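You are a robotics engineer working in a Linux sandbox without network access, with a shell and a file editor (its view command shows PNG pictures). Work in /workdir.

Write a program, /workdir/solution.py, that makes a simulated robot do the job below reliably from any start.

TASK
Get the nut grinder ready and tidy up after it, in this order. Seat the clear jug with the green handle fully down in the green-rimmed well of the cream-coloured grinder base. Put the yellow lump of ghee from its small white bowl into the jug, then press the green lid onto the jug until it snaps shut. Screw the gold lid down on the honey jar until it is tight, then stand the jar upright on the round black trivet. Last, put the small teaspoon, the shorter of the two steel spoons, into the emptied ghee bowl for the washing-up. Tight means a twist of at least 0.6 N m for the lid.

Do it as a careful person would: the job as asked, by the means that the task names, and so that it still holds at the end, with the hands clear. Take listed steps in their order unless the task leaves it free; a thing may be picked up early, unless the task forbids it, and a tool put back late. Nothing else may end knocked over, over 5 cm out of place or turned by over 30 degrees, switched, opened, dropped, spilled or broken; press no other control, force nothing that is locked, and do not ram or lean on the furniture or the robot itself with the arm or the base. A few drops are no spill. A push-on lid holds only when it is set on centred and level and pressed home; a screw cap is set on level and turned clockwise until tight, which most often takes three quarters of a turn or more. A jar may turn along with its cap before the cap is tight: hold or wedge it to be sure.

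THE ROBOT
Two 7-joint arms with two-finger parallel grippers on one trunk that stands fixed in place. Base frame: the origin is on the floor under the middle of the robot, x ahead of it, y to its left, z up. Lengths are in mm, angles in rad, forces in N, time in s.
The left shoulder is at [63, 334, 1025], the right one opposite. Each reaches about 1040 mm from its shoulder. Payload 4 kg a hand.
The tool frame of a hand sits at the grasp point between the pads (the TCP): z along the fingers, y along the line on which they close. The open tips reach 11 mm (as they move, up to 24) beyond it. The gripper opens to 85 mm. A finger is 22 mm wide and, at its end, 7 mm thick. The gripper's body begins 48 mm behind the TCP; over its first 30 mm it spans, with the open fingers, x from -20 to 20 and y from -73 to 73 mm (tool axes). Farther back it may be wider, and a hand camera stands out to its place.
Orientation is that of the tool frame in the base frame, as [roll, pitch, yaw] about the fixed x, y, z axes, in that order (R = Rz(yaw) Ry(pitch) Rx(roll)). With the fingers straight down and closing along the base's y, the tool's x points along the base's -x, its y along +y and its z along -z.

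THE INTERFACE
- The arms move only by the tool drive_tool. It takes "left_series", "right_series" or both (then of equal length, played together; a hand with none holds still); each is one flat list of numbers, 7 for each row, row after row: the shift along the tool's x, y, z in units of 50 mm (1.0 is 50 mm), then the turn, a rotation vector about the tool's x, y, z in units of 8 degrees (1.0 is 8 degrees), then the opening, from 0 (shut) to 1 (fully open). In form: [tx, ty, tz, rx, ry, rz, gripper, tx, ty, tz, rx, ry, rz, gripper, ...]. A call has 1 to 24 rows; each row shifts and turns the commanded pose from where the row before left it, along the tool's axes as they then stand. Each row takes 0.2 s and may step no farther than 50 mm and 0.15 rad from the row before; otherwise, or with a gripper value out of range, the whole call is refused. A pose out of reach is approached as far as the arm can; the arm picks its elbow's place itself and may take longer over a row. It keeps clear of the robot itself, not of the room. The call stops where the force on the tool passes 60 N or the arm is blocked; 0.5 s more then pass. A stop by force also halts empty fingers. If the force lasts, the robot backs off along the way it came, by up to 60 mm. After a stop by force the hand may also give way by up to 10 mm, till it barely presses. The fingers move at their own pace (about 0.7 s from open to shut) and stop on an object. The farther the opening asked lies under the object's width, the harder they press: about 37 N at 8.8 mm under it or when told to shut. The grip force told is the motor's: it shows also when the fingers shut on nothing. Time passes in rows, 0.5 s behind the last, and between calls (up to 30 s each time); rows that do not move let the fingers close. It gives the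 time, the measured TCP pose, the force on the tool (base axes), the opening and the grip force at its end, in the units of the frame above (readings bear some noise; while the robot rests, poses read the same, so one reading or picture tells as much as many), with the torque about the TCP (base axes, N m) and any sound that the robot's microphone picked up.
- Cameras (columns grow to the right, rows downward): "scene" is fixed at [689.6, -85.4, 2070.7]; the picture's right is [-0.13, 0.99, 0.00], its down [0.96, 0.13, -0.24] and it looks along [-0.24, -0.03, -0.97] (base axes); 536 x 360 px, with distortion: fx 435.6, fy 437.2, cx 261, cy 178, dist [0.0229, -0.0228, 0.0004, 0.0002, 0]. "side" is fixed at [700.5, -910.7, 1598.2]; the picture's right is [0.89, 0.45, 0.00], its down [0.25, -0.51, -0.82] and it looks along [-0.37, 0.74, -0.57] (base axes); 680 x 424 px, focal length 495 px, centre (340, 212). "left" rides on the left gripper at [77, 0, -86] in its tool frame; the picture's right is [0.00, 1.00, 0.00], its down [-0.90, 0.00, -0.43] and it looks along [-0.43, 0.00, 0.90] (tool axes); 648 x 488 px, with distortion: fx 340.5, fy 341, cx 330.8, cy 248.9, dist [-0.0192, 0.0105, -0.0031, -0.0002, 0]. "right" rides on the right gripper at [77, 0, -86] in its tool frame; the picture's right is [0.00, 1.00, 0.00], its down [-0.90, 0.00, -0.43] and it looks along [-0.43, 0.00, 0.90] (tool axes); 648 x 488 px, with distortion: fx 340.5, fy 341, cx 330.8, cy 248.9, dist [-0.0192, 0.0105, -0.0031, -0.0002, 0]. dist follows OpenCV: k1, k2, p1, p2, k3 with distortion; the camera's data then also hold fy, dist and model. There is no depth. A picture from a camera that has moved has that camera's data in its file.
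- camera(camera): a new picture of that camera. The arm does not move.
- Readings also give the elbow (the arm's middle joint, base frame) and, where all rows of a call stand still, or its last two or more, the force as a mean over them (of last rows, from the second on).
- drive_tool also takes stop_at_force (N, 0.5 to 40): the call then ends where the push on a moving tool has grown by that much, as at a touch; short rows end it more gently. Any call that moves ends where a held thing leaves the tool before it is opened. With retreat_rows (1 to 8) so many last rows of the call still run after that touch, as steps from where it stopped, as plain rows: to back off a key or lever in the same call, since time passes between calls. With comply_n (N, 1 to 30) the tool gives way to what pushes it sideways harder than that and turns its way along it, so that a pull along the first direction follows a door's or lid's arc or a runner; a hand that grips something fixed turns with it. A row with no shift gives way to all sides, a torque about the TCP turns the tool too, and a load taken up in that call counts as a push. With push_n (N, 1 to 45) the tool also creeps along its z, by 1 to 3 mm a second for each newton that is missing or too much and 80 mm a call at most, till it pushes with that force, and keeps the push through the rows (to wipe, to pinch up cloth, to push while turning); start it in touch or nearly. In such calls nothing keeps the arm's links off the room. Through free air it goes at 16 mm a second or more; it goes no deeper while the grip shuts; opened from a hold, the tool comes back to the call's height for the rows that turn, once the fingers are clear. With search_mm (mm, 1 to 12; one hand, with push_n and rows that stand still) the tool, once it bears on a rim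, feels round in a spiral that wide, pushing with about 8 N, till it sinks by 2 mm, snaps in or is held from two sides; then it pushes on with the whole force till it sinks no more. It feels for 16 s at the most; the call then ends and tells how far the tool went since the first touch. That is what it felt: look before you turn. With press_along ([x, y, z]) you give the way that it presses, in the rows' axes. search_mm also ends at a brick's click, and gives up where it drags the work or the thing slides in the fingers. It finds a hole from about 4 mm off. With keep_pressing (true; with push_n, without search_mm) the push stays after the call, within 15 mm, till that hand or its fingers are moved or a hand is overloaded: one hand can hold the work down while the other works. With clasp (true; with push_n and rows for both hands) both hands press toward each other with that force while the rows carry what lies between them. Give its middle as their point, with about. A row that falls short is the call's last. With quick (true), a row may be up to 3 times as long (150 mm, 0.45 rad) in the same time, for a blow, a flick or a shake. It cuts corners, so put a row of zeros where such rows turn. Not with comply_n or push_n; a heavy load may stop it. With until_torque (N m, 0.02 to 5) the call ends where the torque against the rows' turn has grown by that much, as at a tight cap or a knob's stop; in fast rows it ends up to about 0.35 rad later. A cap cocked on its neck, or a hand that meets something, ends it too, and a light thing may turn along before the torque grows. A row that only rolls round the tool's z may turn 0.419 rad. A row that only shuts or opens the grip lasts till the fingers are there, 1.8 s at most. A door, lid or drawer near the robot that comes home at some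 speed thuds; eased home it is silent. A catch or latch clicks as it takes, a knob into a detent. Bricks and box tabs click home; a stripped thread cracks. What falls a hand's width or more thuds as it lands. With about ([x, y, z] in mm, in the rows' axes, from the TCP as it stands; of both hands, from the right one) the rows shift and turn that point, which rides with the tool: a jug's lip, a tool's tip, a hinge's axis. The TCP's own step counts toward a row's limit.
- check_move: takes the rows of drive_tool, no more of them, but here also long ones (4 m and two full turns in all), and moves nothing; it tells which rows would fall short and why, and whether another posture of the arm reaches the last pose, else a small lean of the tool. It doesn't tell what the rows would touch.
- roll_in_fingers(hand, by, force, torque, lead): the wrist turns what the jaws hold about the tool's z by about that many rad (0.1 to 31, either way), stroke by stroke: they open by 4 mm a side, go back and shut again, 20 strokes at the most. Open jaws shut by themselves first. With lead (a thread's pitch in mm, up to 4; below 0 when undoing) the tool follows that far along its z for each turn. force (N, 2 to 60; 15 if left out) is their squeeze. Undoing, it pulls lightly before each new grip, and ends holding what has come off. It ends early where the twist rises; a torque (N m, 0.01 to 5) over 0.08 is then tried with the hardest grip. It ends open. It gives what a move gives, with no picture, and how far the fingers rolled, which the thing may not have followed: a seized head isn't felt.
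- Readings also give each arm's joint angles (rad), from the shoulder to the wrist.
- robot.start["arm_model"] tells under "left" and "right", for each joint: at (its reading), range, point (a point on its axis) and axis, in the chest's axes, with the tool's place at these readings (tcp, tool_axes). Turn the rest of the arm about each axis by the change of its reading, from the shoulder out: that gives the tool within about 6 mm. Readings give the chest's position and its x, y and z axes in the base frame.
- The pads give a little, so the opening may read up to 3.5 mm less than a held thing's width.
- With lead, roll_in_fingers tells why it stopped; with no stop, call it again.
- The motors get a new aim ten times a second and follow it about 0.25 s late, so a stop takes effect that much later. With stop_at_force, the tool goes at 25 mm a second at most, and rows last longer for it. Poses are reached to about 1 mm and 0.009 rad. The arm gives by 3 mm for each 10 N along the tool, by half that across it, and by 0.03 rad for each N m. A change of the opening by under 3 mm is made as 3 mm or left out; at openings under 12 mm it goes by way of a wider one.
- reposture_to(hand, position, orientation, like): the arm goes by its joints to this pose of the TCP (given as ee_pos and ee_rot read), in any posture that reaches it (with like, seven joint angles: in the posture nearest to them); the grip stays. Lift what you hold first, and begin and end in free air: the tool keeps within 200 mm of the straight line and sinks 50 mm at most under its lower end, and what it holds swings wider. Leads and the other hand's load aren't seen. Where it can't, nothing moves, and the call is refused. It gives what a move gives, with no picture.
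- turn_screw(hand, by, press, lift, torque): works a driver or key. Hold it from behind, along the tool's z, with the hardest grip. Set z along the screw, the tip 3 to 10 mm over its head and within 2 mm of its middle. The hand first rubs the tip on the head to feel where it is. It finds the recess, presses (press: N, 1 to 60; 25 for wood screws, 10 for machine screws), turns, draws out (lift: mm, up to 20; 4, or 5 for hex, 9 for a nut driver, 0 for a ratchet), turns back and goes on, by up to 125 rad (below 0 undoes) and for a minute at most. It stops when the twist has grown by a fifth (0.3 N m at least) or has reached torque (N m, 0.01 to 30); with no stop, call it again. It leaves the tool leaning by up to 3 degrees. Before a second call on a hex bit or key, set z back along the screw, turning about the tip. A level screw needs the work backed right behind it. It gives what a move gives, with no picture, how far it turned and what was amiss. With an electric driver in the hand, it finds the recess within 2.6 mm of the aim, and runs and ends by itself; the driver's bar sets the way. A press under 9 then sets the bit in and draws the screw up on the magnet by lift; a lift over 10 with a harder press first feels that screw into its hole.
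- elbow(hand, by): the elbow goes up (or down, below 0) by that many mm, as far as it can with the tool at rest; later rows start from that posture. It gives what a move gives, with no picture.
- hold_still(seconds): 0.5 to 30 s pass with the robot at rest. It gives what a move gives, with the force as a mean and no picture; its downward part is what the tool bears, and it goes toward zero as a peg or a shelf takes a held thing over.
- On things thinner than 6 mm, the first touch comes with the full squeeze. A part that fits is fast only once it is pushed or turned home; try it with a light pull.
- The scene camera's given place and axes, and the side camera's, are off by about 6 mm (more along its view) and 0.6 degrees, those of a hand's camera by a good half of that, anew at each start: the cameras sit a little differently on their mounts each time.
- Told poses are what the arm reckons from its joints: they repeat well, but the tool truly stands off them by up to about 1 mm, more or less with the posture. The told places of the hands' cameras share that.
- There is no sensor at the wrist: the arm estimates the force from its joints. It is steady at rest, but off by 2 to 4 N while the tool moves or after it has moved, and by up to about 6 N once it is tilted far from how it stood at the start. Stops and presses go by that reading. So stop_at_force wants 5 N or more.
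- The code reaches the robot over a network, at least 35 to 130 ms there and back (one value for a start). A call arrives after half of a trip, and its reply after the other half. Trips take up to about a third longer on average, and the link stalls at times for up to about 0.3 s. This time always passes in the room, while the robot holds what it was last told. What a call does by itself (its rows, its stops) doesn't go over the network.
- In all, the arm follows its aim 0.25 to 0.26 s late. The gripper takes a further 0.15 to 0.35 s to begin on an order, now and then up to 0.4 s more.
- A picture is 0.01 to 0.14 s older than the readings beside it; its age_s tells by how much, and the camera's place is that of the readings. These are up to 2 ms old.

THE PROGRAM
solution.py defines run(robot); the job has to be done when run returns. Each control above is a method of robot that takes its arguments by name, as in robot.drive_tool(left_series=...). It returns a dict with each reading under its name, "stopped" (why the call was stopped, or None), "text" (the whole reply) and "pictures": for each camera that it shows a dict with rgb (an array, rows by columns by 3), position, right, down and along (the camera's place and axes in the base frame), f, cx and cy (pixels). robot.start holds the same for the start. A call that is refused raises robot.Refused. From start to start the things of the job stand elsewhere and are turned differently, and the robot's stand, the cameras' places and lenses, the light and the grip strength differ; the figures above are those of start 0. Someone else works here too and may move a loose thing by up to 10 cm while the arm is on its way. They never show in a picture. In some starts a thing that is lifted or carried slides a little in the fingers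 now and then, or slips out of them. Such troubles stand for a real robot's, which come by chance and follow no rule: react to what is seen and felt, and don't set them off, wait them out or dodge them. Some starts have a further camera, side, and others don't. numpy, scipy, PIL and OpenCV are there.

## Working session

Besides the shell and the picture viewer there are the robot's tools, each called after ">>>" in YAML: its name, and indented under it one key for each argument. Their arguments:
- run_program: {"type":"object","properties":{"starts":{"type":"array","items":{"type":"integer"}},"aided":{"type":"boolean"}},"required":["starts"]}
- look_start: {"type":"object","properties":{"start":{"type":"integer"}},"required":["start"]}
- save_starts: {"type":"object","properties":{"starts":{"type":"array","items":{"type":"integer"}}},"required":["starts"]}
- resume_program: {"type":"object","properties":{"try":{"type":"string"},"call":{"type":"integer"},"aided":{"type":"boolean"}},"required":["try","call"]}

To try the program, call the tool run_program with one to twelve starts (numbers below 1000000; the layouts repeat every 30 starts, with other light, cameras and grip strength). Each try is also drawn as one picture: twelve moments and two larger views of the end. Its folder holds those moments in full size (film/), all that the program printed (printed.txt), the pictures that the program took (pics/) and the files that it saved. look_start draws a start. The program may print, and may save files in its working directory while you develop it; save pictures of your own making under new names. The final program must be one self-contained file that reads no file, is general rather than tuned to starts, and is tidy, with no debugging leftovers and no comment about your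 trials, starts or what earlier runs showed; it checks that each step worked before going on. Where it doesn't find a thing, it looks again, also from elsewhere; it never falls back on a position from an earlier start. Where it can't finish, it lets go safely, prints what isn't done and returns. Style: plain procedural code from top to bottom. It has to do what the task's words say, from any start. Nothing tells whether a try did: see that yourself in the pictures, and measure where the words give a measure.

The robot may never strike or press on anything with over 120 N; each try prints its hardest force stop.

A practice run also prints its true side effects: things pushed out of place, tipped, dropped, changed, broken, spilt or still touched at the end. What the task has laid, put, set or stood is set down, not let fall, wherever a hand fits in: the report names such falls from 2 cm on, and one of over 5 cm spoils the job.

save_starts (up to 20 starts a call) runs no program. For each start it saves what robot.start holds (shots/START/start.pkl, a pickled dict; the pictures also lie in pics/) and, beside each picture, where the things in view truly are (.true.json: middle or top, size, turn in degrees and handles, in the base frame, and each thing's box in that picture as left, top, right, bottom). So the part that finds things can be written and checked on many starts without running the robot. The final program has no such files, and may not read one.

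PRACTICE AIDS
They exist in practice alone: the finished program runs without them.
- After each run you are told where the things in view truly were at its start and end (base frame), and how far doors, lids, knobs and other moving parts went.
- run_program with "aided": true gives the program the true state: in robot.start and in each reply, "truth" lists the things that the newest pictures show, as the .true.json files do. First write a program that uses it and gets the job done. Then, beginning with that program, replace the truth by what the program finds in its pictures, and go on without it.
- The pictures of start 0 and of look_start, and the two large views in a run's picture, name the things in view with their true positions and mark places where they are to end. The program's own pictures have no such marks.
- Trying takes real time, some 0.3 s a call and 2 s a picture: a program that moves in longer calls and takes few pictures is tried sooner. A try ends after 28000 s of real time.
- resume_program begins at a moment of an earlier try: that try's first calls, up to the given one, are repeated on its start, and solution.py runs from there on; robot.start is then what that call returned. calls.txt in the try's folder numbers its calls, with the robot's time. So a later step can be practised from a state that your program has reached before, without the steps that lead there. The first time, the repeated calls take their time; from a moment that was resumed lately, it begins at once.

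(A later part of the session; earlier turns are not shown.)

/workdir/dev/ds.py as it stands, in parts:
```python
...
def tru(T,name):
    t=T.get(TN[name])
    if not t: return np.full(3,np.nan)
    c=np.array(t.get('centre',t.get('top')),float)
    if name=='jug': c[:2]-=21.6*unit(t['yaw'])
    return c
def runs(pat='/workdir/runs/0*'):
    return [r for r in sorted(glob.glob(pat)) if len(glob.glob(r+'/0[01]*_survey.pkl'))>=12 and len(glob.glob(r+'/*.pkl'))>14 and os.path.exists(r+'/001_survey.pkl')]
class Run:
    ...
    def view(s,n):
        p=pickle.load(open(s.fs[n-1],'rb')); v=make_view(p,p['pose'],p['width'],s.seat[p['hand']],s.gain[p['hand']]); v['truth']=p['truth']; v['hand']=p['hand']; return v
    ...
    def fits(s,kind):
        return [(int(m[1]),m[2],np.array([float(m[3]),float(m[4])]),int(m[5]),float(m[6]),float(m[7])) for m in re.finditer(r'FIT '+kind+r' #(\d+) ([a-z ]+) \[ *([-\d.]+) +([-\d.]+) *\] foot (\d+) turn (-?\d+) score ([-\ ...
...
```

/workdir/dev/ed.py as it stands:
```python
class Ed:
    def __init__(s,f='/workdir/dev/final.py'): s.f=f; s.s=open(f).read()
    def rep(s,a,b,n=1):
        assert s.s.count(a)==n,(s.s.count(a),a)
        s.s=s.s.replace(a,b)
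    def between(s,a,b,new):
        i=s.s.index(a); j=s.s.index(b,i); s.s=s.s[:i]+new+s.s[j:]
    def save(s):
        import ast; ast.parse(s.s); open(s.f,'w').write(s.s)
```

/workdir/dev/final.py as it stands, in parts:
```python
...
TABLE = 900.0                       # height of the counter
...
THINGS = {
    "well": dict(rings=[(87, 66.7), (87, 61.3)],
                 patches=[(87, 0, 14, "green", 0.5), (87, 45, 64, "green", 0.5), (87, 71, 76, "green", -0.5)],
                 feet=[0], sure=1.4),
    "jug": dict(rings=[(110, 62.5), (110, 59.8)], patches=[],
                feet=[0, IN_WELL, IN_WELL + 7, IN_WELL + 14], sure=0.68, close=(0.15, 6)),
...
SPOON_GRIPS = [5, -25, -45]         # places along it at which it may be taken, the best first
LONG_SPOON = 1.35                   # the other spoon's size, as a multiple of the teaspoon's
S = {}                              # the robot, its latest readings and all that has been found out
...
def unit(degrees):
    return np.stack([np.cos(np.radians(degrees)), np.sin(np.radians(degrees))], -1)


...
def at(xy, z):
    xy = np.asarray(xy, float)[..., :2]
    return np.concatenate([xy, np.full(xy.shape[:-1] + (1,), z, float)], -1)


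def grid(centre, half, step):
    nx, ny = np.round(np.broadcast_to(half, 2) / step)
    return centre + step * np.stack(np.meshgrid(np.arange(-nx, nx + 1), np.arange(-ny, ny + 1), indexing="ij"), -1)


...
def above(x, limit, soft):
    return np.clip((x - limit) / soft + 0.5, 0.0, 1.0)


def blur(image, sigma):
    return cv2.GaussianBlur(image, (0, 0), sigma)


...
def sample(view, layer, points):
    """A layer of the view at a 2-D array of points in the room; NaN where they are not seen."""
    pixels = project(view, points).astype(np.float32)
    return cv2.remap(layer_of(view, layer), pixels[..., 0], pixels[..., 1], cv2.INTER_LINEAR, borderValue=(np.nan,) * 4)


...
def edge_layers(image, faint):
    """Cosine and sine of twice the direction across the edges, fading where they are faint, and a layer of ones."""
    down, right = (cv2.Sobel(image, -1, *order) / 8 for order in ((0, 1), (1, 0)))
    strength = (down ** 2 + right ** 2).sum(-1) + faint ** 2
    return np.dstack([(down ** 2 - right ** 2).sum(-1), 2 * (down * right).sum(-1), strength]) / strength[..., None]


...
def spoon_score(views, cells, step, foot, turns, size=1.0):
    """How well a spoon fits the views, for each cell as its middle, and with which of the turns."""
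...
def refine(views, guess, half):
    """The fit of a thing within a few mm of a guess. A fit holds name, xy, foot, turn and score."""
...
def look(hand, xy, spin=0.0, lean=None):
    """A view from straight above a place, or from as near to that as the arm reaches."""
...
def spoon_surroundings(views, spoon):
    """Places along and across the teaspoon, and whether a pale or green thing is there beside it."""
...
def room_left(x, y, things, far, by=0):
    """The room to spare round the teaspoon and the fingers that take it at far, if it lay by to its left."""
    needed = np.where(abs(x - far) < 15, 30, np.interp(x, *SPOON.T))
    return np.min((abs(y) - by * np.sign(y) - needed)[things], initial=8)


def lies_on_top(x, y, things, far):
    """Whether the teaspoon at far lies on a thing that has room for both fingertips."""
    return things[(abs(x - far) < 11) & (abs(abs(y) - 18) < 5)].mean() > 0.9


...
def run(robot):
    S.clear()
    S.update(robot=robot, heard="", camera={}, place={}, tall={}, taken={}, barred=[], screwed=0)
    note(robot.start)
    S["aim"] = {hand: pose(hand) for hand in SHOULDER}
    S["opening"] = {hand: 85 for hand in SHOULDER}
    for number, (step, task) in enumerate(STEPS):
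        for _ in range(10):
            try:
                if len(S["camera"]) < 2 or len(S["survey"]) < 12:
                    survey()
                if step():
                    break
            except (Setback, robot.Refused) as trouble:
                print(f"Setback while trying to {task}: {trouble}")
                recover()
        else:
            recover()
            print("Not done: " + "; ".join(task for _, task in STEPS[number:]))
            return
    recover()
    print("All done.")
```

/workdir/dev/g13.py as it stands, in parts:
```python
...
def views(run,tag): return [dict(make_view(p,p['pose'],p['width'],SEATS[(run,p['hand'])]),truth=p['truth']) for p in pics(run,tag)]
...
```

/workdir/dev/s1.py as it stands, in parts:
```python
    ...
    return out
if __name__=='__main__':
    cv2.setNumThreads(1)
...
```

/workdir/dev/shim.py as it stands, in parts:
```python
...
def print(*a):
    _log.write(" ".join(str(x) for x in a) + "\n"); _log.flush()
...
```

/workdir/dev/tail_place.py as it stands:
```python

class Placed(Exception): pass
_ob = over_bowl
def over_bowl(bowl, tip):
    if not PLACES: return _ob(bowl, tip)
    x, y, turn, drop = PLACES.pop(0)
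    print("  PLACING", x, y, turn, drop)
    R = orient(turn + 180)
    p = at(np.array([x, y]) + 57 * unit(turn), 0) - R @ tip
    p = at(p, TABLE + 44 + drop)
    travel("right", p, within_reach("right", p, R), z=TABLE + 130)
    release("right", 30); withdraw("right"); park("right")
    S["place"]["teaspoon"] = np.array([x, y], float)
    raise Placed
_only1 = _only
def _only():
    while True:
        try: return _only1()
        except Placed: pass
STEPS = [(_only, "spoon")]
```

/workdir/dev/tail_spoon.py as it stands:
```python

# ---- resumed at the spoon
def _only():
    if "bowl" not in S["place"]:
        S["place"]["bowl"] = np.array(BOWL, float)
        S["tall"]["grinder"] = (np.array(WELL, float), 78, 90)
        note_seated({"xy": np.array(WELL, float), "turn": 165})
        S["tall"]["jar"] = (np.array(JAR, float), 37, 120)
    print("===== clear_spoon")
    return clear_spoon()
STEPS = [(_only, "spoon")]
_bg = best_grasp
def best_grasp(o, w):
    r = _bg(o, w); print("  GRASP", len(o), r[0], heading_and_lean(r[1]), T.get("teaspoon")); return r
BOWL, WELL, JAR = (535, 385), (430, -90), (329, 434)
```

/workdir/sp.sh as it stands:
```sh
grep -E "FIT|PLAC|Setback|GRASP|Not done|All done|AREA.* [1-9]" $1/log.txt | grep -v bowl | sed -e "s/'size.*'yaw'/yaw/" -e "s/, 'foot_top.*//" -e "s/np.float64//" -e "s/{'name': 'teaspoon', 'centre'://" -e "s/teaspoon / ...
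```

```bash
cd /workdir; cp dev/final_v7.py solution.py; sh sp.sh runs/066_start5031 | head -70
```

```text
  PLACES err [2, 415, 395]
  FIT look #14 [ 703.7 -201.1] foot 0 turn 233 score 1.07 err [-0.3 -0.1]
  GRASP 34 [ 717.6 -181.4  925.5] ((53.0), array([2.9, 0.7]))  [704.0, -201.0, 917.0], yaw: -126.0, 'tilt': 12
  FIT close #16 [ 706.5 -197.6] foot 12 turn 233 score 0.70 err [2.5 3.4]
  FIT close #17 [ 707.9 -196.3] foot 12 turn 234 score 0.61 err [3.9 4.7]
Setback while trying to spoon: the fingers missed the teaspoon
  FIT look #19 [ 706.7 -202.1] foot 0 turn 213 score 0.95 err [0.7 0.9]
  FIT survey #20 [ 706.8 -203. ] foot 0 turn 212 score 0.98 err [0.8 0. ]
  FIT close #20 [ 706.8 -203.1] foot 0 turn 212 score 1.03 err [ 0.8 -0.1]
  GRASP 17 [ 742.2 -179.8  925.3] ((31.9), array([6.8, 1.5]))  [706.0, -203.0, 917.0], yaw: -147.0, 'tilt': 11
  FIT close #22 [ 712.3 -198.8] foot 12 turn 211 score 0.61 err [6.3 4.2]
  FIT close #23 [ 712.3 -199.4] foot 12 turn 214 score 0.61 err [6.3 3.6]
  PLACING 710 -110 90 2
  FIT look #25 [ 711.7 -114.2] foot 0 turn 88 score 0.68 err [-0.3 -6.2]
  FIT survey #26 [ 711.3 -110.1] foot 0 turn 90 score 0.69 err [-0.7 -2.1]
  FIT close #26 [ 711.5 -110. ] foot 0 turn 90 score 0.81 err [-0.5 -2. ]
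  PLACES err [171, 507, 2, 620]
  FIT look #39 [ 637.2 -376.6] foot 0 turn 211 score 0.57 err [ -74.8 -268.6]
  FIT look #40 [ 620.7 -400.2] foot 0 turn 239 score 0.61 err [ -91.3 -292.2]
  FIT look #41 [ 617.5 -415.4] foot 0 turn 81 score 0.58 err [ -94.5 -307.4]
  FIT look #42 [ 750.4 -522.2] foot 0 turn 202 score 0.56 err [  38.4 -414.2]
  FIT look #43 [ 727.7 -553.6] foot 0 turn 352 score 0.77 err [  15.7 -445.6]
  FIT look #44 [ 772.6 -537.4] foot 0 turn 218 score 0.70 err [  60.6 -429.4]
  FIT look #45 [ 711.6 -114.6] foot 0 turn 89 score 0.66 err [-0.4 -6.6]
  FIT survey #46 [ 710.9 -110.4] foot 0 turn 90 score 0.69 err [-1.1 -2.4]
  FIT close #46 [ 710.9 -110.2] foot 0 turn 90 score 0.77 err [-1.1 -2.2]
  FIT look #47 [368.9 389.1] foot 0 turn 13 score 0.63 err [-343.1  497.1]
  FIT look #48 [302.6 373.9] foot 0 turn 192 score 0.73 err [-409.4  481.9]
  FIT look #49 [388.5 392.6] foot 0 turn 13 score 0.72 err [-323.5  500.6]
Setback while trying to spoon: the is not to be seen
  FIT look #51 [ 711.6 -115.7] foot 0 turn 88 score 0.66 err [-0.4 -7.7]
  FIT survey #52 [ 711.  -110.8] foot 0 turn 90 score 0.69 err [-1.  -2.8]
  FIT close #52 [ 711.2 -109.7] foot 0 turn 90 score 0.76 err [-0.8 -1.7]
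  PLACES err [170, 507, 480]
  FIT look #65 [ 637.2 -376.7] foot 0 turn 211 score 0.58 err [ -74.8 -268.7]
  FIT look #66 [ 619.3 -403.6] foot 0 turn 241 score 0.61 err [ -92.7 -295.6]
  FIT look #67 [ 622.3 -399.8] foot 0 turn 242 score 0.60 err [ -89.7 -291.8]
  FIT survey #68 [ 619.8 -407. ] foot 0 turn 246 score 0.36 err [ -92.2 -299. ]
  FIT close #68 [ 619.3 -407.4] foot 0 turn 243 score 0.21 err [ -92.7 -299.4]
  FIT look #69 [ 777.2 -512.1] foot 0 turn 214 score 0.56 err [  65.2 -404.1]
  FIT look #70 [ 814.5 -506. ] foot 0 turn 239 score 0.75 err [ 102.5 -398. ]
  FIT look #71 [ 822.  -496.8] foot 0 turn 252 score 0.80 err [ 110.  -388.8]
  FIT survey #72 [ 822.  -496.6] foot 0 turn 252 score 0.44 err [ 110.  -388.6]
  FIT close #72 [ 819.2 -493.8] foot 0 turn 249 score 0.14 err [ 107.2 -385.8]
  FIT look #73 [ 735.  -538.1] foot 0 turn 200 score 0.58 err [  23.  -430.1]
  FIT look #74 [ 720.7 -545.6] foot 0 turn 356 score 0.70 err [   8.7 -437.6]
  FIT look #75 [ 712.1 -547. ] foot 0 turn 343 score 0.68 err [   0.1 -439. ]
  FIT survey #76 [ 712.4 -547.7] foot 0 turn 343 score 0.54 err [   0.4 -439.7]
  FIT close #76 [ 711.4 -547.8] foot 0 turn 343 score 0.41 err [  -0.6 -439.8]
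Setback while trying to spoon: the is not to be seen
  FIT look #78 [ 711.5 -114.5] foot 0 turn 88 score 0.67 err [-0.5 -6.5]
  FIT survey #79 [ 711.2 -110.1] foot 0 turn 90 score 0.70 err [-0.8 -2.1]
  FIT close #79 [ 711.4 -110.2] foot 0 turn 90 score 0.76 err [-0.6 -2.2]
  PLACES err [170, 506, 480, 3]
  FIT look #92 [ 619.  -386.2] foot 0 turn 210 score 0.59 err [ -93.  -278.2]
  FIT look #93 [ 625.7 -398.5] foot 0 turn 239 score 0.59 err [ -86.3 -290.5]
  FIT survey #94 [ 624.7 -399.8] foot 0 turn 240 score 0.37 err [ -87.3 -291.8]
  FIT close #94 [ 622.  -399.9] foot 0 turn 237 score 0.22 err [ -90.  -291.9]
  FIT look #95 [ 750.4 -522.1] foot 0 turn 202 score 0.56 err [  38.4 -414.1]
  FIT look #96 [ 728.2 -553.2] foot 0 turn 352 score 0.78 err [  16.2 -445.2]
  FIT look #97 [ 772.5 -537.6] foot 0 turn 218 score 0.69 err [  60.5 -429.6]
  FIT look #98 [ 736.2 -537. ] foot 0 turn 201 score 0.58 err [  24.2 -429. ]
  FIT look #99 [ 698.4 -549.9] foot 0 turn 339 score 0.71 err [ -13.6 -441.9]
  FIT look #100 [ 672.8 -531.3] foot 0 turn 331 score 0.70 err [ -39.2 -423.3]
  FIT look #101 [ 712.7 -111.1] foot 0 turn 88 score 0.66 err [ 0.7 -3.1]
  FIT survey #102 [ 711.1 -110.5] foot 0 turn 90 score 0.67 err [-0.9 -2.5]
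  FIT close #102 [ 711.2 -107.7] foot 0 turn 90 score 0.75 err [-0.8  0.3]
Setback while trying to spoon: the is not to be seen
  FIT look #104 [ 711.6 -115.1] foot 0 turn 88 score 0.68 err [-0.4 -7.1]
  FIT survey #105 [ 711.1 -110.2] foot 0 turn 90 score 0.70 err [-0.9 -2.2]
```

```bash
cd /workdir; grep -n -m1 -B7 "fingers missed" runs/066_start5031/log.txt | cut -c1-120; grep -n -m1 -B8 "PLACING" runs/066_start5031/log.txt | cut -c1-120; cd dev; cat > s4.py <<'E'
from ds import *
R=Run('/workdir/runs/066_start5031')
for n in (14,19,25,26,45,46):
    v=R.view(n); t=v['truth']['teaspoon']
    print(n,[round(float(refine([v],{'name':'teaspoon','xy':np.array(t['centre'][:2]),'foot':f,'turn':t['yaw']},7)['score']),2) for f in (0,9,18)])
v=R.view(25); t=v['truth']['teaspoon']; P=at(grid(np.array(t['centre'][:2]),(45,90),0.33),TABLE+29)
a=np.exp(sample(v,'log',P))[...,::-1]-12; b=np.dstack([sample(v,'steel',P)*255]*3)
cv2.imwrite('/tmp/m.png',np.uint8(np.clip(np.nan_to_num(np.hstack([a,b])),0,255)))
E
python3 s4.py
```

```text
27-867.3 r n10 [717.5, -180.9, 980.9] F[-1.0, -1.7, -0.2] w27.6 f0.1 tw0.03 J[0.2, 1.0, -0.0, 0.5, 0.0, 1.6, 0.7] 
28-  FIT close #16 teaspoon [ 706.5 -197.6] foot 12 turn 233 score 0.70 err [2.5 3.4]
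29-870.4 r n12 [717.7, -181.2, 942.0] F[-1.6, -0.9, 1.9] w27.6 f0.3 tw0.03 J[0.2, 1.0, -0.0, 0.7, 0.0, 1.5, 0.7] ['stopp
30-871.2 r n1 [717.7, -181.3, 943.3] F[-1.2, -0.6, 0.6] w27.6 f0.0 tw0.00 J[0.2, 1.0, -0.0, 0.7, 0.0, 1.5, 0.7] 
31-  FIT close #17 teaspoon [ 707.9 -196.3] foot 12 turn 234 score 0.61 err [3.9 4.7]
32-872.5 r n1 [717.7, -181.2, 942.2] F[-1.6, -1.0, 3.5] w27.6 f0.1 tw0.01 J[0.2, 1.0, -0.0, 0.7, 0.0, 1.5, 0.7] 
33-874.0 r n1 [718.0, -181.3, 944.2] F[-1.7, -1.2, 6.5] w0.0 f22.5 tw0.00 J[0.2, 1.0, -0.0, 0.7, 0.0, 1.5, 0.7] 
34:Setback while trying to spoon: the fingers missed the teaspoon
52-908.4 r n10 [742.2, -179.7, 979.9] F[-1.0, -1.7, 0.1] w28.3 f0.0 tw0.07 J[0.2, 1.0, -0.0, 0.5, 0.0, 1.5, 0.3] 
53-  FIT close #22 teaspoon [ 712.3 -198.8] foot 12 turn 211 score 0.61 err [6.3 4.2]
54-911.4 r n11 [741.5, -180.3, 943.1] F[-1.7, -1.3, 1.9] w28.3 f0.1 tw0.07 J[0.2, 1.0, -0.0, 0.7, 0.0, 1.4, 0.3] ['stopp
55-912.2 r n1 [742.5, -180.1, 943.6] F[-1.5, -1.7, 0.0] w28.3 f0.0 tw-0.03 J[0.2, 1.0, -0.0, 0.7, 0.0, 1.4, 0.3] 
56-  FIT close #23 teaspoon [ 712.3 -199.4] foot 12 turn 214 score 0.61 err [6.3 3.6]
57-913.5 r n1 [742.5, -180.0, 943.1] F[-3.2, -1.6, 4.8] w28.3 f0.9 tw-0.05 J[0.2, 1.0, -0.0, 0.6, 0.0, 1.4, 0.3] 
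58-914.9 r n1 [742.4, -179.3, 943.1] F[-2.4, 0.0, 2.8] w8.9 f31.8 tw-0.01 J[0.2, 1.0, -0.0, 0.6, 0.0, 1.4, 0.3] 
59-916.1 r n3 [742.2, -179.9, 970.3] F[-1.2, -1.2, -0.2] w8.9 f31.3 tw-0.01 J[0.2, 1.0, -0.0, 0.6, 0.0, 1.5, 0.3] 
60:  PLACING 710 -110 90 2
14 [1.08, 1.04, 1.02]
19 [0.95, 0.92, 0.85]
25 [0.66, 0.7, 0.69]
26 [0.8, 0.83, 0.81]
45 [0.66, 0.68, 0.7]
46 [0.78, 0.78, 0.76]
```

View /tmp/m.png

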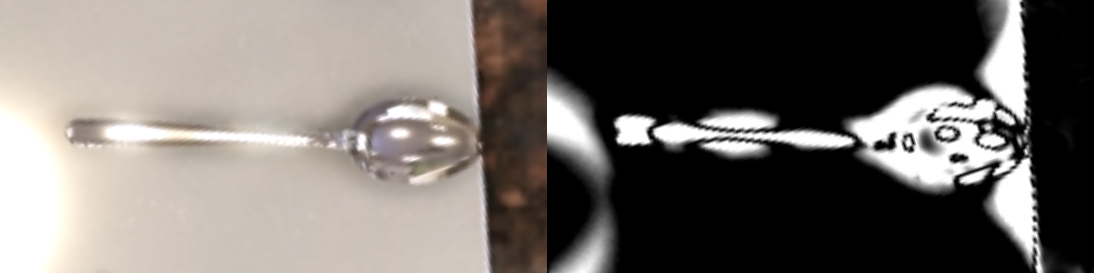

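```bash
cd /workdir/dev; cat > s5.py <<'E'
from ds import *
import multiprocessing as mp
def variant(kind):
    def ef(views, points, step):
        total = 0
        for view in views:
            pps = step * view["f"][0] / norm(points - view["at"], axis=-1)
            L=sample(view,"log",points); f=0.1*np.minimum(pps,1.0)
            if kind==1: L=np.exp(L)/90
            if kind==2: L=np.exp(L)/60
            if kind==3: f=f*np.minimum(1,80/np.exp(np.nan_to_num(L[...,1],nan=4)))
            if kind==4: f=f*np.minimum(1,60/np.exp(blur(np.nan_to_num(L[...,1],nan=4),6/step)))
            if kind==5: f=f*np.minimum(1,(80/np.exp(blur(np.nan_to_num(L[...,1],nan=4),6/step)))**2)
            total += np.nan_to_num(edge_layers(L, f))
        return total.astype(np.float32)
    return ef
def job(d):
    R=Run(d); out=[]; seen=set()
    for k in ('look','close'):
      for n,name,xy,foot,turn,score in R.fits(k):
        if name!='teaspoon' or n in seen: continue
        seen.add(n)
        v=R.view(n); t=tru(v['truth'],'teaspoon'); s=[]
        for kind in range(6):
            F.edge_field=variant(kind)
            s.append(refine([v],{'name':name,'xy':xy,'foot':foot,'turn':turn},4)['score'])
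        out.append((d[-13:],n,t[2],norm(xy-t[:2])<10,v['at'][2],s))
    return out
if __name__=='__main__':
    cv2.setNumThreads(1)
    ds=runs()[::2]+[r for r in runs()[1::2] if '5031' in r]
    with mp.Pool(2) as P: o=sum(P.map(job,ds,chunksize=1),[])
    pickle.dump(o,open('s5.pkl','wb'))
    def show(t,sel,q):
        a=np.array([x[5] for x in o if sel(x)]); print(t,len(a)); print(np.percentile(a,q,axis=0))
    show('counter look',lambda x:x[3] and x[2]<912 and x[4]>1230,[0,10,50])
    show('counter close',lambda x:x[3] and x[2]<912 and x[4]<=1230,[0,10,50])
    show('propped look',lambda x:x[3] and 912<=x[2]<922 and x[4]>1230,[0,50])
    show('on scale look',lambda x:x[3] and 922<=x[2]<930 and x[4]>1230,[0,50,100])
    show('false',lambda x:not x[3] and x[4]>1230,[50,90,100])
E
time python3 s5.py
```

```text
counter look 25
[[1.06 1.04 1.06 1.06 1.07 1.06]
 [1.24 1.24 1.25 1.25 1.25 1.25]
 [1.34 1.34 1.35 1.35 1.35 1.35]]
counter close 41
[[0.83 0.85 0.86 0.84 0.84 0.84]
 [0.99 0.92 0.96 0.99 1.   0.99]
 [1.13 1.09 1.11 1.13 1.13 1.13]]
propped look 25
[[0.95 0.93 0.94 0.95 0.94 0.92]
 [1.07 1.05 1.03 1.06 1.05 1.  ]]
on scale look 14
[[0.65 0.68 0.68 0.68 0.68 0.66]
 [0.72 0.76 0.77 0.76 0.77 0.73]
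 [0.8  0.84 0.84 0.84 0.85 0.82]]
false 69
[[0.62 0.64 0.66 0.65 0.65 0.66]
 [0.8  0.83 0.84 0.83 0.83 0.84]
 [0.86 0.89 0.9  0.88 0.89 0.89]]
real	2m27.049s
user	4m38.091s
sys	0m9.115s
```

```bash
cd /workdir/dev; python3 - <<'E'
from ed import Ed
e=Ed()
e.rep('''        score = max(score, refine(views[1:], fit, 3)["score"])
''','''        scores = [score, refine(views[1:], fit, 3)["score"]]
        score = sure if min(scores) > THINGS[name].get("twice", sure) else max(scores)
''')
e.rep('''    "teaspoon": dict(feet=[0], sure=0.95, close=(0.5, 5)),''','''    "teaspoon": dict(feet=[0], sure=0.95, twice=0.62, close=(0.5, 5)),''')
e.rep('''# feet: the heights at which the thing may stand. sure: the least score for a view from straight above.
# close:''','''# feet: the heights at which the thing may stand. sure: the least score for a view from straight above.
# twice: the least score that will do if two such views reach it.
# close:''')
e.rep("SPOON_GRIPS = [5, -25, -45] ","SPOON_GRIPS = [5, -22, -48] ")
e.rep('''    if not width[0] < S[hand + "_grip_width"] < width[1]:
''','''    if not width[0] < S[hand + "_grip_width"] < width[1]:
        S["barred"].append(S["aim"][hand])
''')
e.save()
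E
grep -n "barred" final.py
cd ..; (cat dev/final.py dev/shim.py dev/tail_spoon.py dev/tail_place.py; echo "PLACES=[(710,-130,90,2),(700,-215,90,2),(640,-150,10,2),(690,-205,250,2),(700,-195,180,2)]") | sed 's/for _ in range(10):/for _ in range(6):/' > solution.py
```

```text
817:    """Of options (cost, p, R, ...), the cheapest that keeps clear of tall things and has not been barred before."""
820:        barred = sum(norm(p - q) < 25 and norm(turn_between(R, Q)) < 0.3 for q, Q in S["barred"])
821:        costs.append(cost + 20 * max(0, 12 - clearance(p, R, opening)) + 200 * barred)
840:            S["barred"].append((p, R))
856:        S["barred"].append(S["aim"][hand])
1285:        S["barred"].append((p, R))
1345:    S.update(robot=robot, heard="", camera={}, place={}, tall={}, taken={}, barred=[], screwed=0)
```

>>> resume_program:
  try: "056_start5031"
  call: 408
  aided: true

```text
start 5031: the program ran to its end; ended at 1164 s after 176 calls; force stops 0; side effects: none; picture: runs/067_start5031/film.png
truly, at the start (base frame, mm): grinder jug middle [520.0, -278.0, 955.0], turned 90.0 degrees; grinder well top [430.0, -90.0, 973.0], turned 90.0 degrees; ghee lump middle [534.0, 386.0, 919.0]; honey jar middle [314.0, 265.0, 948.0], turned -26.0 degrees; trivet middle [328.0, 434.0, 909.0], turned -168.0 degrees; teaspoon middle [580.0, -130.0, 907.0], turned 90.0 degrees; ghee bowl middle [535.0, 385.0, 925.0], turned 90.0 degrees; lid middle [410.0, 210.0, 907.0], turned 90.0 degrees; nut grinder middle [443.0, -90.0, 944.0], turned 90.0 degrees; nut grinder plug middle [337.0, -280.0, 978.0], turned 90.0 degrees; pulse key middle [519.0, -90.0, 931.0], slid to -0.0 (shut 0.0, open 2.0); nut grinder cord middle [372.0, -228.0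, 910.0]; pumpkin seed bowl middle [540.0, 269.0, 925.0], turned 90.0 degrees; cashew bowl middle [596.0, 168.0, 925.0], turned 90.0 degrees; date middle [624.0, 279.0, 947.0], turned 87.0 degrees; date middle [607.0, 313.0, 941.0], turned 90.0 degrees
truly, at the end (base frame, mm): grinder jug middle [410.0, -83.0, 1029.0], turned 162.0 degrees; honey jar middle [329.0, 434.0, 966.0], turned -27.0 degrees; trivet middle [328.0, 434.0, 909.0], turned -168.0 degrees; teaspoon middle [697.0, -220.0, 920.0], turned 89.0 degrees; ghee bowl middle [535.0, 385.0, 925.0], turned 90.0 degrees; lid middle [329.0, 434.0, 1011.0], turned 131.0 degrees; nut grinder plug middle [337.0, -280.0, 978.0], turned 90.0 degrees; side plate middle [430.0, -500.0, 910.0], turned 90.0 degrees; nut grinder cord middle [372.0, -228.0, 910.0]; pumpkin seed bowl middle [540.0, 269.0, 925.0], turned 90.0 degrees; date middle [607.0, 313.0, 941.0], turned 90.0 degrees; grinder lid middle [430.0, -90.0, 1093.0], turned 88.0 degrees; cardamom bowl middle [636.0, 442.0, 925.0], turned 90.0 degrees; wooden spatula middle [590.0, 595.0, 906.0], turned 178.0 degrees; date middle [629.0, 348.0, 937.0], turned 35.0 degrees; date middle [624.0, 279.0, 947.0], turned 87.0 degrees
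truly, parts that move: pulse key slides from 0 (shut) to 2 (open) mm: -0 at the start, -0 to -0 on the way, -0 at the end; kitchen scale tare button slides from 0 (shut) to 2 (open) mm: -0 at the start, -0 to -0 on the way, -0 at the end
```

```bash
cd /workdir; cp dev/final_v7.py solution.py; sh sp.sh runs/067_start5031 | head -90
```

```text
  PLACES err [2, 415, 855, 397]
  FIT look #14 [ 703.4 -201.3] foot 0 turn 234 score 1.07 err [-0.6 -0.3]
  GRASP 34 [ 715.5 -183.6  925.5] ((53.9), array([2. , 0.4]))  [704.0, -201.0, 917.0], yaw: -126.0, 'tilt': 12
  FIT close #16 [ 706.8 -197.1] foot 12 turn 233 score 0.72 err [2.8 3.9]
  FIT close #17 [ 708.  -195.7] foot 12 turn 234 score 0.59 err [4.  5.3]
Setback while trying to spoon: the fingers missed the teaspoon
  FIT look #19 [ 705.  -203.1] foot 0 turn 233 score 1.10 err [ 0.  -0.1]
  GRASP 34 [ 731.6 -165.3  925.4] ((52.9), array([5.8, 1.4]))  [705.0, -203.0, 917.0], yaw: -127.0, 'tilt': 11
  FIT close #21 [ 708.5 -198. ] foot 12 turn 233 score 0.71 err [3.5 5. ]
  FIT close #22 [ 709.9 -196.7] foot 12 turn 233 score 0.70 err [4.9 6.3]
  PLACING 710 -130 90 2
  FIT look #24 [ 707.6 -125.8] foot 0 turn 99 score 0.71 err [0.6 4.2]
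  FIT survey #25 [ 706.9 -125.5] foot 0 turn 98 score 0.70 err [-0.1  4.5]
  FIT close #25 [ 706.2 -126.1] foot 0 turn 99 score 0.76 err [-0.8  3.9]
  GRASP 51 [ 705.  -120.9  925.5] ((-82.0), array([2.9, 0.9]))  [707.0, -130.0, 925.0], yaw: 98.0, 'tilt': 5
  FIT close #27 [ 703.7 -129. ] foot 12 turn 100 score 0.58 err [-3.3  1. ]
  FIT close #28 [ 707.4 -130.7] foot 12 turn 97 score 0.53 err [ 0.4 -0.7]
  PLACING 700 -215 90 2
  FIT look #30 [ 696.9 -217.3] foot 0 turn 90 score 0.97 err [-0.1  2.7]
  GRASP 17 [ 696.9 -239.3  925.5] ((-90.0), array([0., 0.]))  [697.0, -220.0, 920.0], yaw: 89.0, 'tilt': 14
  FIT close #32 [ 696.4 -220.2] foot 0 turn 91 score 0.85 err [-0.6 -0.2]
  FIT close #33 [ 696.1 -210.3] foot 0 turn 91 score 0.82 err [-0.9  9.7]
Setback while trying to spoon: the is no longer where it was
  FIT look #35 [ 697.  -216.9] foot 0 turn 90 score 0.93 err [-0.   3.1]
  FIT survey #36 [ 697.5 -217.1] foot 0 turn 90 score 0.83 err [0.5 2.9]
  FIT close #36 [ 699.2 -214.8] foot 0 turn 88 score 0.94 err [2.2 5.2]
  GRASP 17 [ 697.5 -239.1  925.5] ((-90.0), array([0., 0.]))  [697.0, -220.0, 920.0], yaw: 89.0, 'tilt': 14
  FIT close #38 [ 696.3 -219.8] foot 0 turn 91 score 0.85 err [-0.7  0.2]
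  FIT close #39 [ 696.1 -210.1] foot 0 turn 91 score 0.80 err [-0.9  9.9]
Setback while trying to spoon: the is no longer where it was
  FIT look #41 [ 696.9 -216.5] foot 0 turn 90 score 0.93 err [-0.1  3.5]
  FIT survey #42 [ 697.5 -217.1] foot 0 turn 90 score 0.85 err [0.5 2.9]
  FIT close #42 [ 699.1 -215. ] foot 0 turn 88 score 0.95 err [2.1 5. ]
  GRASP 17 [ 697.5 -239.1  925.5] ((-90.0), array([0., 0.]))  [697.0, -220.0, 920.0], yaw: 89.0, 'tilt': 14
  FIT close #44 [ 696.4 -220.5] foot 0 turn 91 score 0.82 err [-0.6 -0.5]
  FIT close #45 [ 696.1 -210.1] foot 0 turn 91 score 0.84 err [-0.9  9.9]
Setback while trying to spoon: the is no longer where it was
  FIT look #47 [ 697.1 -217.5] foot 0 turn 90 score 0.94 err [0.1 2.5]
  FIT survey #48 [ 697.4 -216.2] foot 0 turn 90 score 0.89 err [0.4 3.8]
  FIT close #48 [ 698.7 -215.2] foot 0 turn 88 score 0.95 err [1.7 4.8]
  GRASP 17 [ 697.4 -238.2  925.5] ((-90.0), array([0., 0.]))  [697.0, -220.0, 920.0], yaw: 89.0, 'tilt': 14
  FIT close #50 [ 696.5 -222. ] foot 0 turn 91 score 0.81 err [-0.5 -2. ]
Setback while trying to spoon: the is no longer where it was
  FIT look #52 [ 697.3 -217.4] foot 0 turn 90 score 0.96 err [0.3 2.6]
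  GRASP 17 [ 697.3 -239.4  925.5] ((-90.0), array([0., 0.]))  [697.0, -220.0, 920.0], yaw: 89.0, 'tilt': 14
  FIT close #54 [ 696.6 -222.1] foot 0 turn 91 score 0.85 err [-0.4 -2.1]
  FIT close #55 [ 696.  -210.4] foot 0 turn 91 score 0.77 err [-1.   9.6]
Setback while trying to spoon: the is no longer where it was
Not done: spoon
```

```bash
cd /workdir/dev; python3 - <<'E'
from ed import Ed
e=Ed()
e.rep("def spoon_score(views, cells, step, foot, turns, size=1.0):","def spoon_score(views, cells, step, turns, size=1.0):")
e.rep("TABLE + foot + 11 * size","TABLE + 11 * size")
e.rep("spoon_score(views, cells, 0.7, foot, turn + np.arange(-3, 4))","spoon_score(views, cells, 0.7, turn + np.arange(-3, 4))")
e.rep("spoon_score(views, cells, step, foot, np.arange(0, 360, 4))","spoon_score(views, cells, step, np.arange(0, 360, 4))")
e.rep("1.0), 1.0, 0, turns, LONG_SPOON","1.0), 1.0, turns, LONG_SPOON")
e.between('''    if room_left(*around, SPOON_GRIPS[0]) <= 0:''','''    on_top = [''','''    if room_left(*around, SPOON_GRIPS[0]) < 6:
        # A glare looks like a thing in the way, but does not stay put in a second view.
        around = spoon_surroundings([*spoon["views"], look("right", spoon["xy"] - 100 * along)], spoon)
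    if room_left(*around, SPOON_GRIPS[0]) < 6:
        # It may lie propped up on what is beside it, and then fits its outline only roughly from close by.
        spoon["close"] = (0.25, 12)
''')
e.rep('''    if on_top or lies_on_top(*around, 46):
        spoon = {**spoon, "foot": 12, "close": (0.1, 12)}
''','')
e.save()
E
cat > s6.py <<'E'
from ds import *
R=Run('/workdir/runs/067_start5031')
last=None
for n,name,xy,foot,turn,score in sorted(R.fits('look')+R.fits('close'),key=lambda f:f[0]):
    if name!='teaspoon' or n>33: continue
    v=R.view(n)
    if v['at'][2]>1230: last=(xy,turn); continue
    f=refine([v],{'name':name,'xy':last[0],'foot':0,'turn':last[1]},7)
    g=refine([v],{'name':name,'xy':last[0]+25*unit(last[1]+90),'foot':0,'turn':last[1]+20},7)
    print(n,round(float(f['score']),2),f['xy']-last[0],'elsewhere',round(float(g['score']),2))
E
python3 s6.py
```

```text
16 0.83 [-0.68 -1.52] elsewhere 0.14
17 0.73 [-1.47 -2.74] elsewhere 0.14
21 0.84 [-0.84 -1.33] elsewhere 0.1
22 0.82 [-2.98 -4.74] elsewhere 0.12
27 0.65 [ 0.49 -2.47] elsewhere 0.11
28 0.64 [ 2.26 -4.76] elsewhere 0.14
32 0.85 [-0.51 -3.05] elsewhere 0.06
33 0.81 [-0.81  7.  ] elsewhere 0.16
```

```bash
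cd /workdir/dev; python3 - <<'E'
from ed import Ed
e=Ed()
e.between('''    if room_left(*around, SPOON_GRIPS[0]) < 6:''','''    on_top = [''','''    if room_left(*around, SPOON_GRIPS[0]) <= 0:
        # A glare looks like a thing in the way, but does not stay put in a second view.
        around = spoon_surroundings([*spoon["views"], look("right", spoon["xy"] - 100 * along)], spoon)
''')
e.rep('''fit.get("close", THINGS[fit["name"]]["close"])''','''THINGS[fit["name"]]["close"]''')
e.rep("twice=0.62, close=(0.5, 5)","twice=0.62, close=(0.5, 12)")
e.save()
E
cd ..; (cat dev/final.py dev/shim.py dev/tail_spoon.py dev/tail_place.py; echo "PLACES=[(700,-215,90,2),(640,-150,10,2),(690,-205,250,2),(700,-195,180,2),(660,-200,300,40)]") | sed 's/for _ in range(10):/for _ in range(12):/' > solution.py
```

```text
(no output)
```

>>> resume_program:
  try: "056_start5031"
  call: 408
  aided: true

```text
start 5031: the program ran to its end; ended at 1467 s after 310 calls; force stops 0; side effects: none; picture: runs/068_start5031/film.png
truly, at the start (base frame, mm): grinder jug middle [520.0, -278.0, 955.0], turned 90.0 degrees; grinder well top [430.0, -90.0, 973.0], turned 90.0 degrees; ghee lump middle [534.0, 386.0, 919.0]; honey jar middle [314.0, 265.0, 948.0], turned -26.0 degrees; trivet middle [328.0, 434.0, 909.0], turned -168.0 degrees; teaspoon middle [580.0, -130.0, 907.0], turned 90.0 degrees; ghee bowl middle [535.0, 385.0, 925.0], turned 90.0 degrees; lid middle [410.0, 210.0, 907.0], turned 90.0 degrees; nut grinder middle [443.0, -90.0, 944.0], turned 90.0 degrees; nut grinder plug middle [337.0, -280.0, 978.0], turned 90.0 degrees; pulse key middle [519.0, -90.0, 931.0], slid to -0.0 (shut 0.0, open 2.0); nut grinder cord middle [372.0, -228.0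, 910.0]; pumpkin seed bowl middle [540.0, 269.0, 925.0], turned 90.0 degrees; cashew bowl middle [596.0, 168.0, 925.0], turned 90.0 degrees; date middle [624.0, 279.0, 947.0], turned 87.0 degrees; date middle [607.0, 313.0, 941.0], turned 90.0 degrees
truly, at the end (base frame, mm): grinder jug middle [410.0, -83.0, 1029.0], turned 162.0 degrees; honey jar middle [329.0, 434.0, 966.0], turned -27.0 degrees; trivet middle [328.0, 434.0, 909.0], turned -168.0 degrees; teaspoon middle [705.0, -197.0, 925.0], turned 180.0 degrees; ghee bowl middle [535.0, 385.0, 925.0], turned 90.0 degrees; lid middle [329.0, 434.0, 1011.0], turned 131.0 degrees; nut grinder plug middle [337.0, -280.0, 978.0], turned 90.0 degrees; side plate middle [430.0, -500.0, 910.0], turned 90.0 degrees; nut grinder cord middle [372.0, -228.0, 910.0]; pumpkin seed bowl middle [540.0, 269.0, 925.0], turned 90.0 degrees; date middle [607.0, 313.0, 941.0], turned 90.0 degrees; grinder lid middle [430.0, -90.0, 1093.0], turned 88.0 degrees; cardamom bowl middle [636.0, 442.0, 925.0], turned 90.0 degrees; wooden spatula middle [590.0, 595.0, 906.0], turned 178.0 degrees; date middle [629.0, 348.0, 937.0], turned 35.0 degrees; date middle [624.0, 279.0, 947.0], turned 87.0 degrees
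truly, parts that move: pulse key slides from 0 (shut) to 2 (open) mm: -0 at the start, -0 to -0 on the way, -0 at the end; kitchen scale tare button slides from 0 (shut) to 2 (open) mm: -0 at the start, -0 to -0 on the way, -0 at the end
```

```bash
cd /workdir; cp dev/final_v7.py solution.py; sh sp.sh runs/068_start5031 | head -90
```

```text
  PLACES err [2, 415, 390]
  FIT look #14 [ 703.2 -200.9] foot 0 turn 234 score 1.08 err [-0.8  0.1]
  GRASP 34 [ 715.4 -183.3  925.5] ((53.9), array([2. , 0.4]))  [704.0, -201.0, 917.0], yaw: -126.0, 'tilt': 12
  FIT close #16 [ 702.2 -203.4] foot 0 turn 234 score 0.84 err [-1.8 -2.4]
  FIT close #17 [ 700.3 -206.4] foot 0 turn 234 score 0.72 err [-3.7 -5.4]
Setback while trying to spoon: the fingers missed the teaspoon
  FIT look #19 [ 704.  -199.9] foot 0 turn 222 score 1.10 err [-1.   0.1]
  GRASP 34 [ 736.9 -168.4  925.3] ((42.0), array([6.8, 1.6]))  [705.0, -200.0, 917.0], yaw: -138.0, 'tilt': 12
  FIT close #21 [ 706.  -199.1] foot 0 turn 222 score 0.70 err [1.  0.9]
  FIT close #22 [ 700.5 -204.9] foot 0 turn 222 score 0.70 err [-4.5 -4.9]
  PLACING 700 -215 90 2
  FIT look #24 [ 696.3 -212.1] foot 0 turn 87 score 0.97 err [0.3 2.9]
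  GRASP 17 [ 695.1 -234.1  925.5] ((-93.0), array([0., 0.]))  [696.0, -215.0, 920.0], yaw: 86.0, 'tilt': 14
  FIT close #26 [ 695.6 -213.9] foot 0 turn 88 score 0.79 err [-0.4  1.1]
  FIT close #27 [ 695.7 -206.9] foot 0 turn 88 score 0.78 err [-0.3  8.1]
  PLACING 640 -150 10 2
  FIT look #29 [ 642.1 -146.7] foot 0 turn 352 score 0.97 err [3.1 0.3]
  GRASP 34 [ 647.  -147.4  925.5] ((171.9), array([0., 0.]))  [639.0, -147.0, 918.0], yaw: -8.0, 'tilt': 10
  FIT close #31 [ 639.9 -146.7] foot 0 turn 352 score 0.84 err [0.9 0.3]
  FIT close #32 [ 640.3 -146.7] foot 0 turn 352 score 0.91 err [1.3 0.3]
  PLACING 690 -205 250 2
  FIT look #34 [ 689.8 -195.5] foot 0 turn 248 score 0.95 err [-0.2  0.5]
  FIT survey #35 [ 690.  -195.8] foot 0 turn 248 score 0.93 err [0.  0.2]
  FIT close #35 [ 690.6 -195.9] foot 0 turn 247 score 0.98 err [0.6 0.1]
  GRASP 34 [ 693.5 -175.4  925. ] ((67.9), array([12.,  0.]))  [690.0, -196.0, 917.0], yaw: -111.0, 'tilt': 12
  FIT close #37 [ 692.7 -191.7] foot 0 turn 248 score 0.77 err [2.7 4.3]
  FIT close #38 [ 692.2 -191.7] foot 0 turn 247 score 0.67 err [2.2 4.3]
Setback while trying to spoon: the fingers missed the teaspoon
  FIT look #40 [ 695.1 -198.8] foot 0 turn 242 score 0.97 err [-0.9 -0.8]
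  GRASP 34 [ 716.1 -156.8  925.4] ((62.0), array([3.9, 1. ]))  [696.0, -198.0, 917.0], yaw: -118.0, 'tilt': 11
  FIT close #42 [ 694.2 -202.2] foot 0 turn 243 score 0.76 err [-1.8 -4.2]
  FIT close #43 [ 692.2 -204.9] foot 0 turn 243 score 0.76 err [-3.8 -6.9]
  PLACING 700 -195 180 2
  FIT look #45 [ 702.3 -197.9] foot 0 turn 179 score 0.78 err [-2.7 -0.9]
  FIT survey #46 [ 704.7 -197.7] foot 0 turn 179 score 0.72 err [-0.3 -0.7]
  FIT close #46 [ 705.9 -195.3] foot 0 turn 182 score 0.78 err [0.9 1.7]
  GRASP 34 [ 658.7 -196.9  929. ] ((-91.0), array([0., 0.]))  [705.0, -197.0, 925.0], yaw: 180.0, 'tilt': 13
  FIT close #48 [ 707.3 -201.8] foot 0 turn 182 score 0.42 err [ 2.3 -4.8]
Setback while trying to spoon: the is no longer where it was
  FIT look #50 [ 702.4 -198.3] foot 0 turn 179 score 0.77 err [-2.6 -1.3]
  FIT survey #51 [ 704.4 -197.8] foot 0 turn 179 score 0.69 err [-0.6 -0.8]
  FIT close #51 [ 705.6 -197.2] foot 0 turn 182 score 0.77 err [ 0.6 -0.2]
  GRASP 34 [ 658.4 -197.   929. ] ((-91.0), array([0., 0.]))  [705.0, -197.0, 925.0], yaw: 180.0, 'tilt': 13
  FIT close #53 [ 709.3 -201.2] foot 0 turn 182 score 0.44 err [ 4.3 -4.2]
Setback while trying to spoon: the is no longer where it was
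  FIT look #55 [ 702.1 -197.8] foot 0 turn 179 score 0.76 err [-2.9 -0.8]
  FIT survey #56 [ 704.6 -197.3] foot 0 turn 179 score 0.71 err [-0.4 -0.3]
  FIT close #56 [ 705.2 -197.2] foot 0 turn 179 score 0.77 err [ 0.2 -0.2]
  GRASP 34 [ 658.6 -196.5  929. ] ((-91.0), array([0., 0.]))  [705.0, -197.0, 925.0], yaw: 180.0, 'tilt': 13
  FIT close #58 [ 707.8 -201.9] foot 0 turn 182 score 0.40 err [ 2.8 -4.9]
Setback while trying to spoon: the is no longer where it was
  FIT look #60 [ 702.3 -197.4] foot 0 turn 179 score 0.79 err [-2.7 -0.4]
  FIT survey #61 [ 704.5 -197.5] foot 0 turn 179 score 0.72 err [-0.5 -0.5]
  FIT close #61 [ 705.4 -197.4] foot 0 turn 179 score 0.76 err [ 0.4 -0.4]
  GRASP 34 [ 658.5 -196.6  929. ] ((-91.0), array([0., 0.]))  [705.0, -197.0, 925.0], yaw: 180.0, 'tilt': 13
  FIT close #63 [ 703.1 -194.4] foot 0 turn 176 score 0.41 err [-1.9  2.6]
Setback while trying to spoon: the is no longer where it was
  FIT look #65 [ 702.  -197.5] foot 0 turn 179 score 0.77 err [-3.  -0.5]
  FIT survey #66 [ 704.2 -197.4] foot 0 turn 179 score 0.72 err [-0.8 -0.4]
  FIT close #66 [ 705.4 -197.3] foot 0 turn 178 score 0.77 err [ 0.4 -0.3]
  GRASP 34 [ 658.2 -196.5  929. ] ((-91.0), array([0., 0.]))  [705.0, -197.0, 925.0], yaw: 180.0, 'tilt': 13
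  FIT close #68 [ 709.  -201.4] foot 0 turn 182 score 0.45 err [ 4.  -4.4]
Setback while trying to spoon: the is no longer where it was
  FIT look #70 [ 702.  -197.5] foot 0 turn 179 score 0.78 err [-3.  -0.5]
  FIT survey #71 [ 704.  -197.6] foot 0 turn 179 score 0.72 err [-1.  -0.6]
  FIT close #71 [ 704.9 -197.5] foot 0 turn 181 score 0.75 err [-0.1 -0.5]
  GRASP 34 [ 658.  -196.8  929. ] ((-91.0), array([0., 0.]))  [705.0, -197.0, 925.0], yaw: 180.0, 'tilt': 13
  FIT close #73 [ 708.2 -201.7] foot 0 turn 182 score 0.43 err [ 3.2 -4.7]
Setback while trying to spoon: the is no longer where it was
  FIT look #75 [ 702.2 -197.6] foot 0 turn 179 score 0.79 err [-2.8 -0.6]
  FIT survey #76 [ 703.9 -197.2] foot 0 turn 179 score 0.72 err [-1.1 -0.2]
  FIT close #76 [ 704.7 -197.2] foot 0 turn 179 score 0.73 err [-0.3 -0.2]
  GRASP 34 [ 657.9 -196.4  929. ] ((-91.0), array([0., 0.]))  [705.0, -197.0, 925.0], yaw: 180.0, 'tilt': 13
  FIT close #78 [ 708.3 -201. ] foot 0 turn 182 score 0.41 err [ 3.3 -4. ]
Setback while trying to spoon: the is no longer where it was
  FIT look #80 [ 702.2 -197.8] foot 0 turn 179 score 0.77 err [-2.8 -0.8]
  FIT survey #81 [ 702.6 -197.4] foot 0 turn 179 score 0.69 err [-2.4 -0.4]
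  FIT close #81 [ 705.4 -197.2] foot 0 turn 181 score 0.75 err [ 0.4 -0.2]
  GRASP 34 [ 656.6 -196.6  929. ] ((-91.0), array([0., 0.]))  [705.0, -197.0, 925.0], yaw: 180.0, 'tilt': 13
  FIT close #83 [ 708.4 -201.6] foot 0 turn 182 score 0.43 err [ 3.4 -4.6]
Setback while trying to spoon: the is no longer where it was
  FIT look #85 [ 701.6 -197.4] foot 0 turn 179 score 0.79 err [-3.4 -0.4]
  FIT survey #86 [ 703.7 -197.4] foot 0 turn 179 score 0.70 err [-1.3 -0.4]
  FIT close #86 [ 705.6 -197. ] foot 0 turn 181 score 0.74 err [ 0.6 -0. ]
  GRASP 34 [ 657.7 -196.6  929. ] ((-91.0), array([0., 0.]))  [705.0, -197.0, 925.0], yaw: 180.0, 'tilt': 13
  FIT close #88 [ 709.  -201.4] foot 0 turn 182 score 0.44 err [ 4.  -4.4]
Setback while trying to spoon: the is no longer where it was
  FIT look #90 [ 702.9 -197.5] foot 0 turn 179 score 0.80 err [-2.1 -0.5]
  FIT survey #91 [ 704.  -197.4] foot 0 turn 179 score 0.73 err [-1.  -0.4]
  FIT close #91 [ 705.5 -195. ] foot 0 turn 182 score 0.74 err [0.5 2. ]
```

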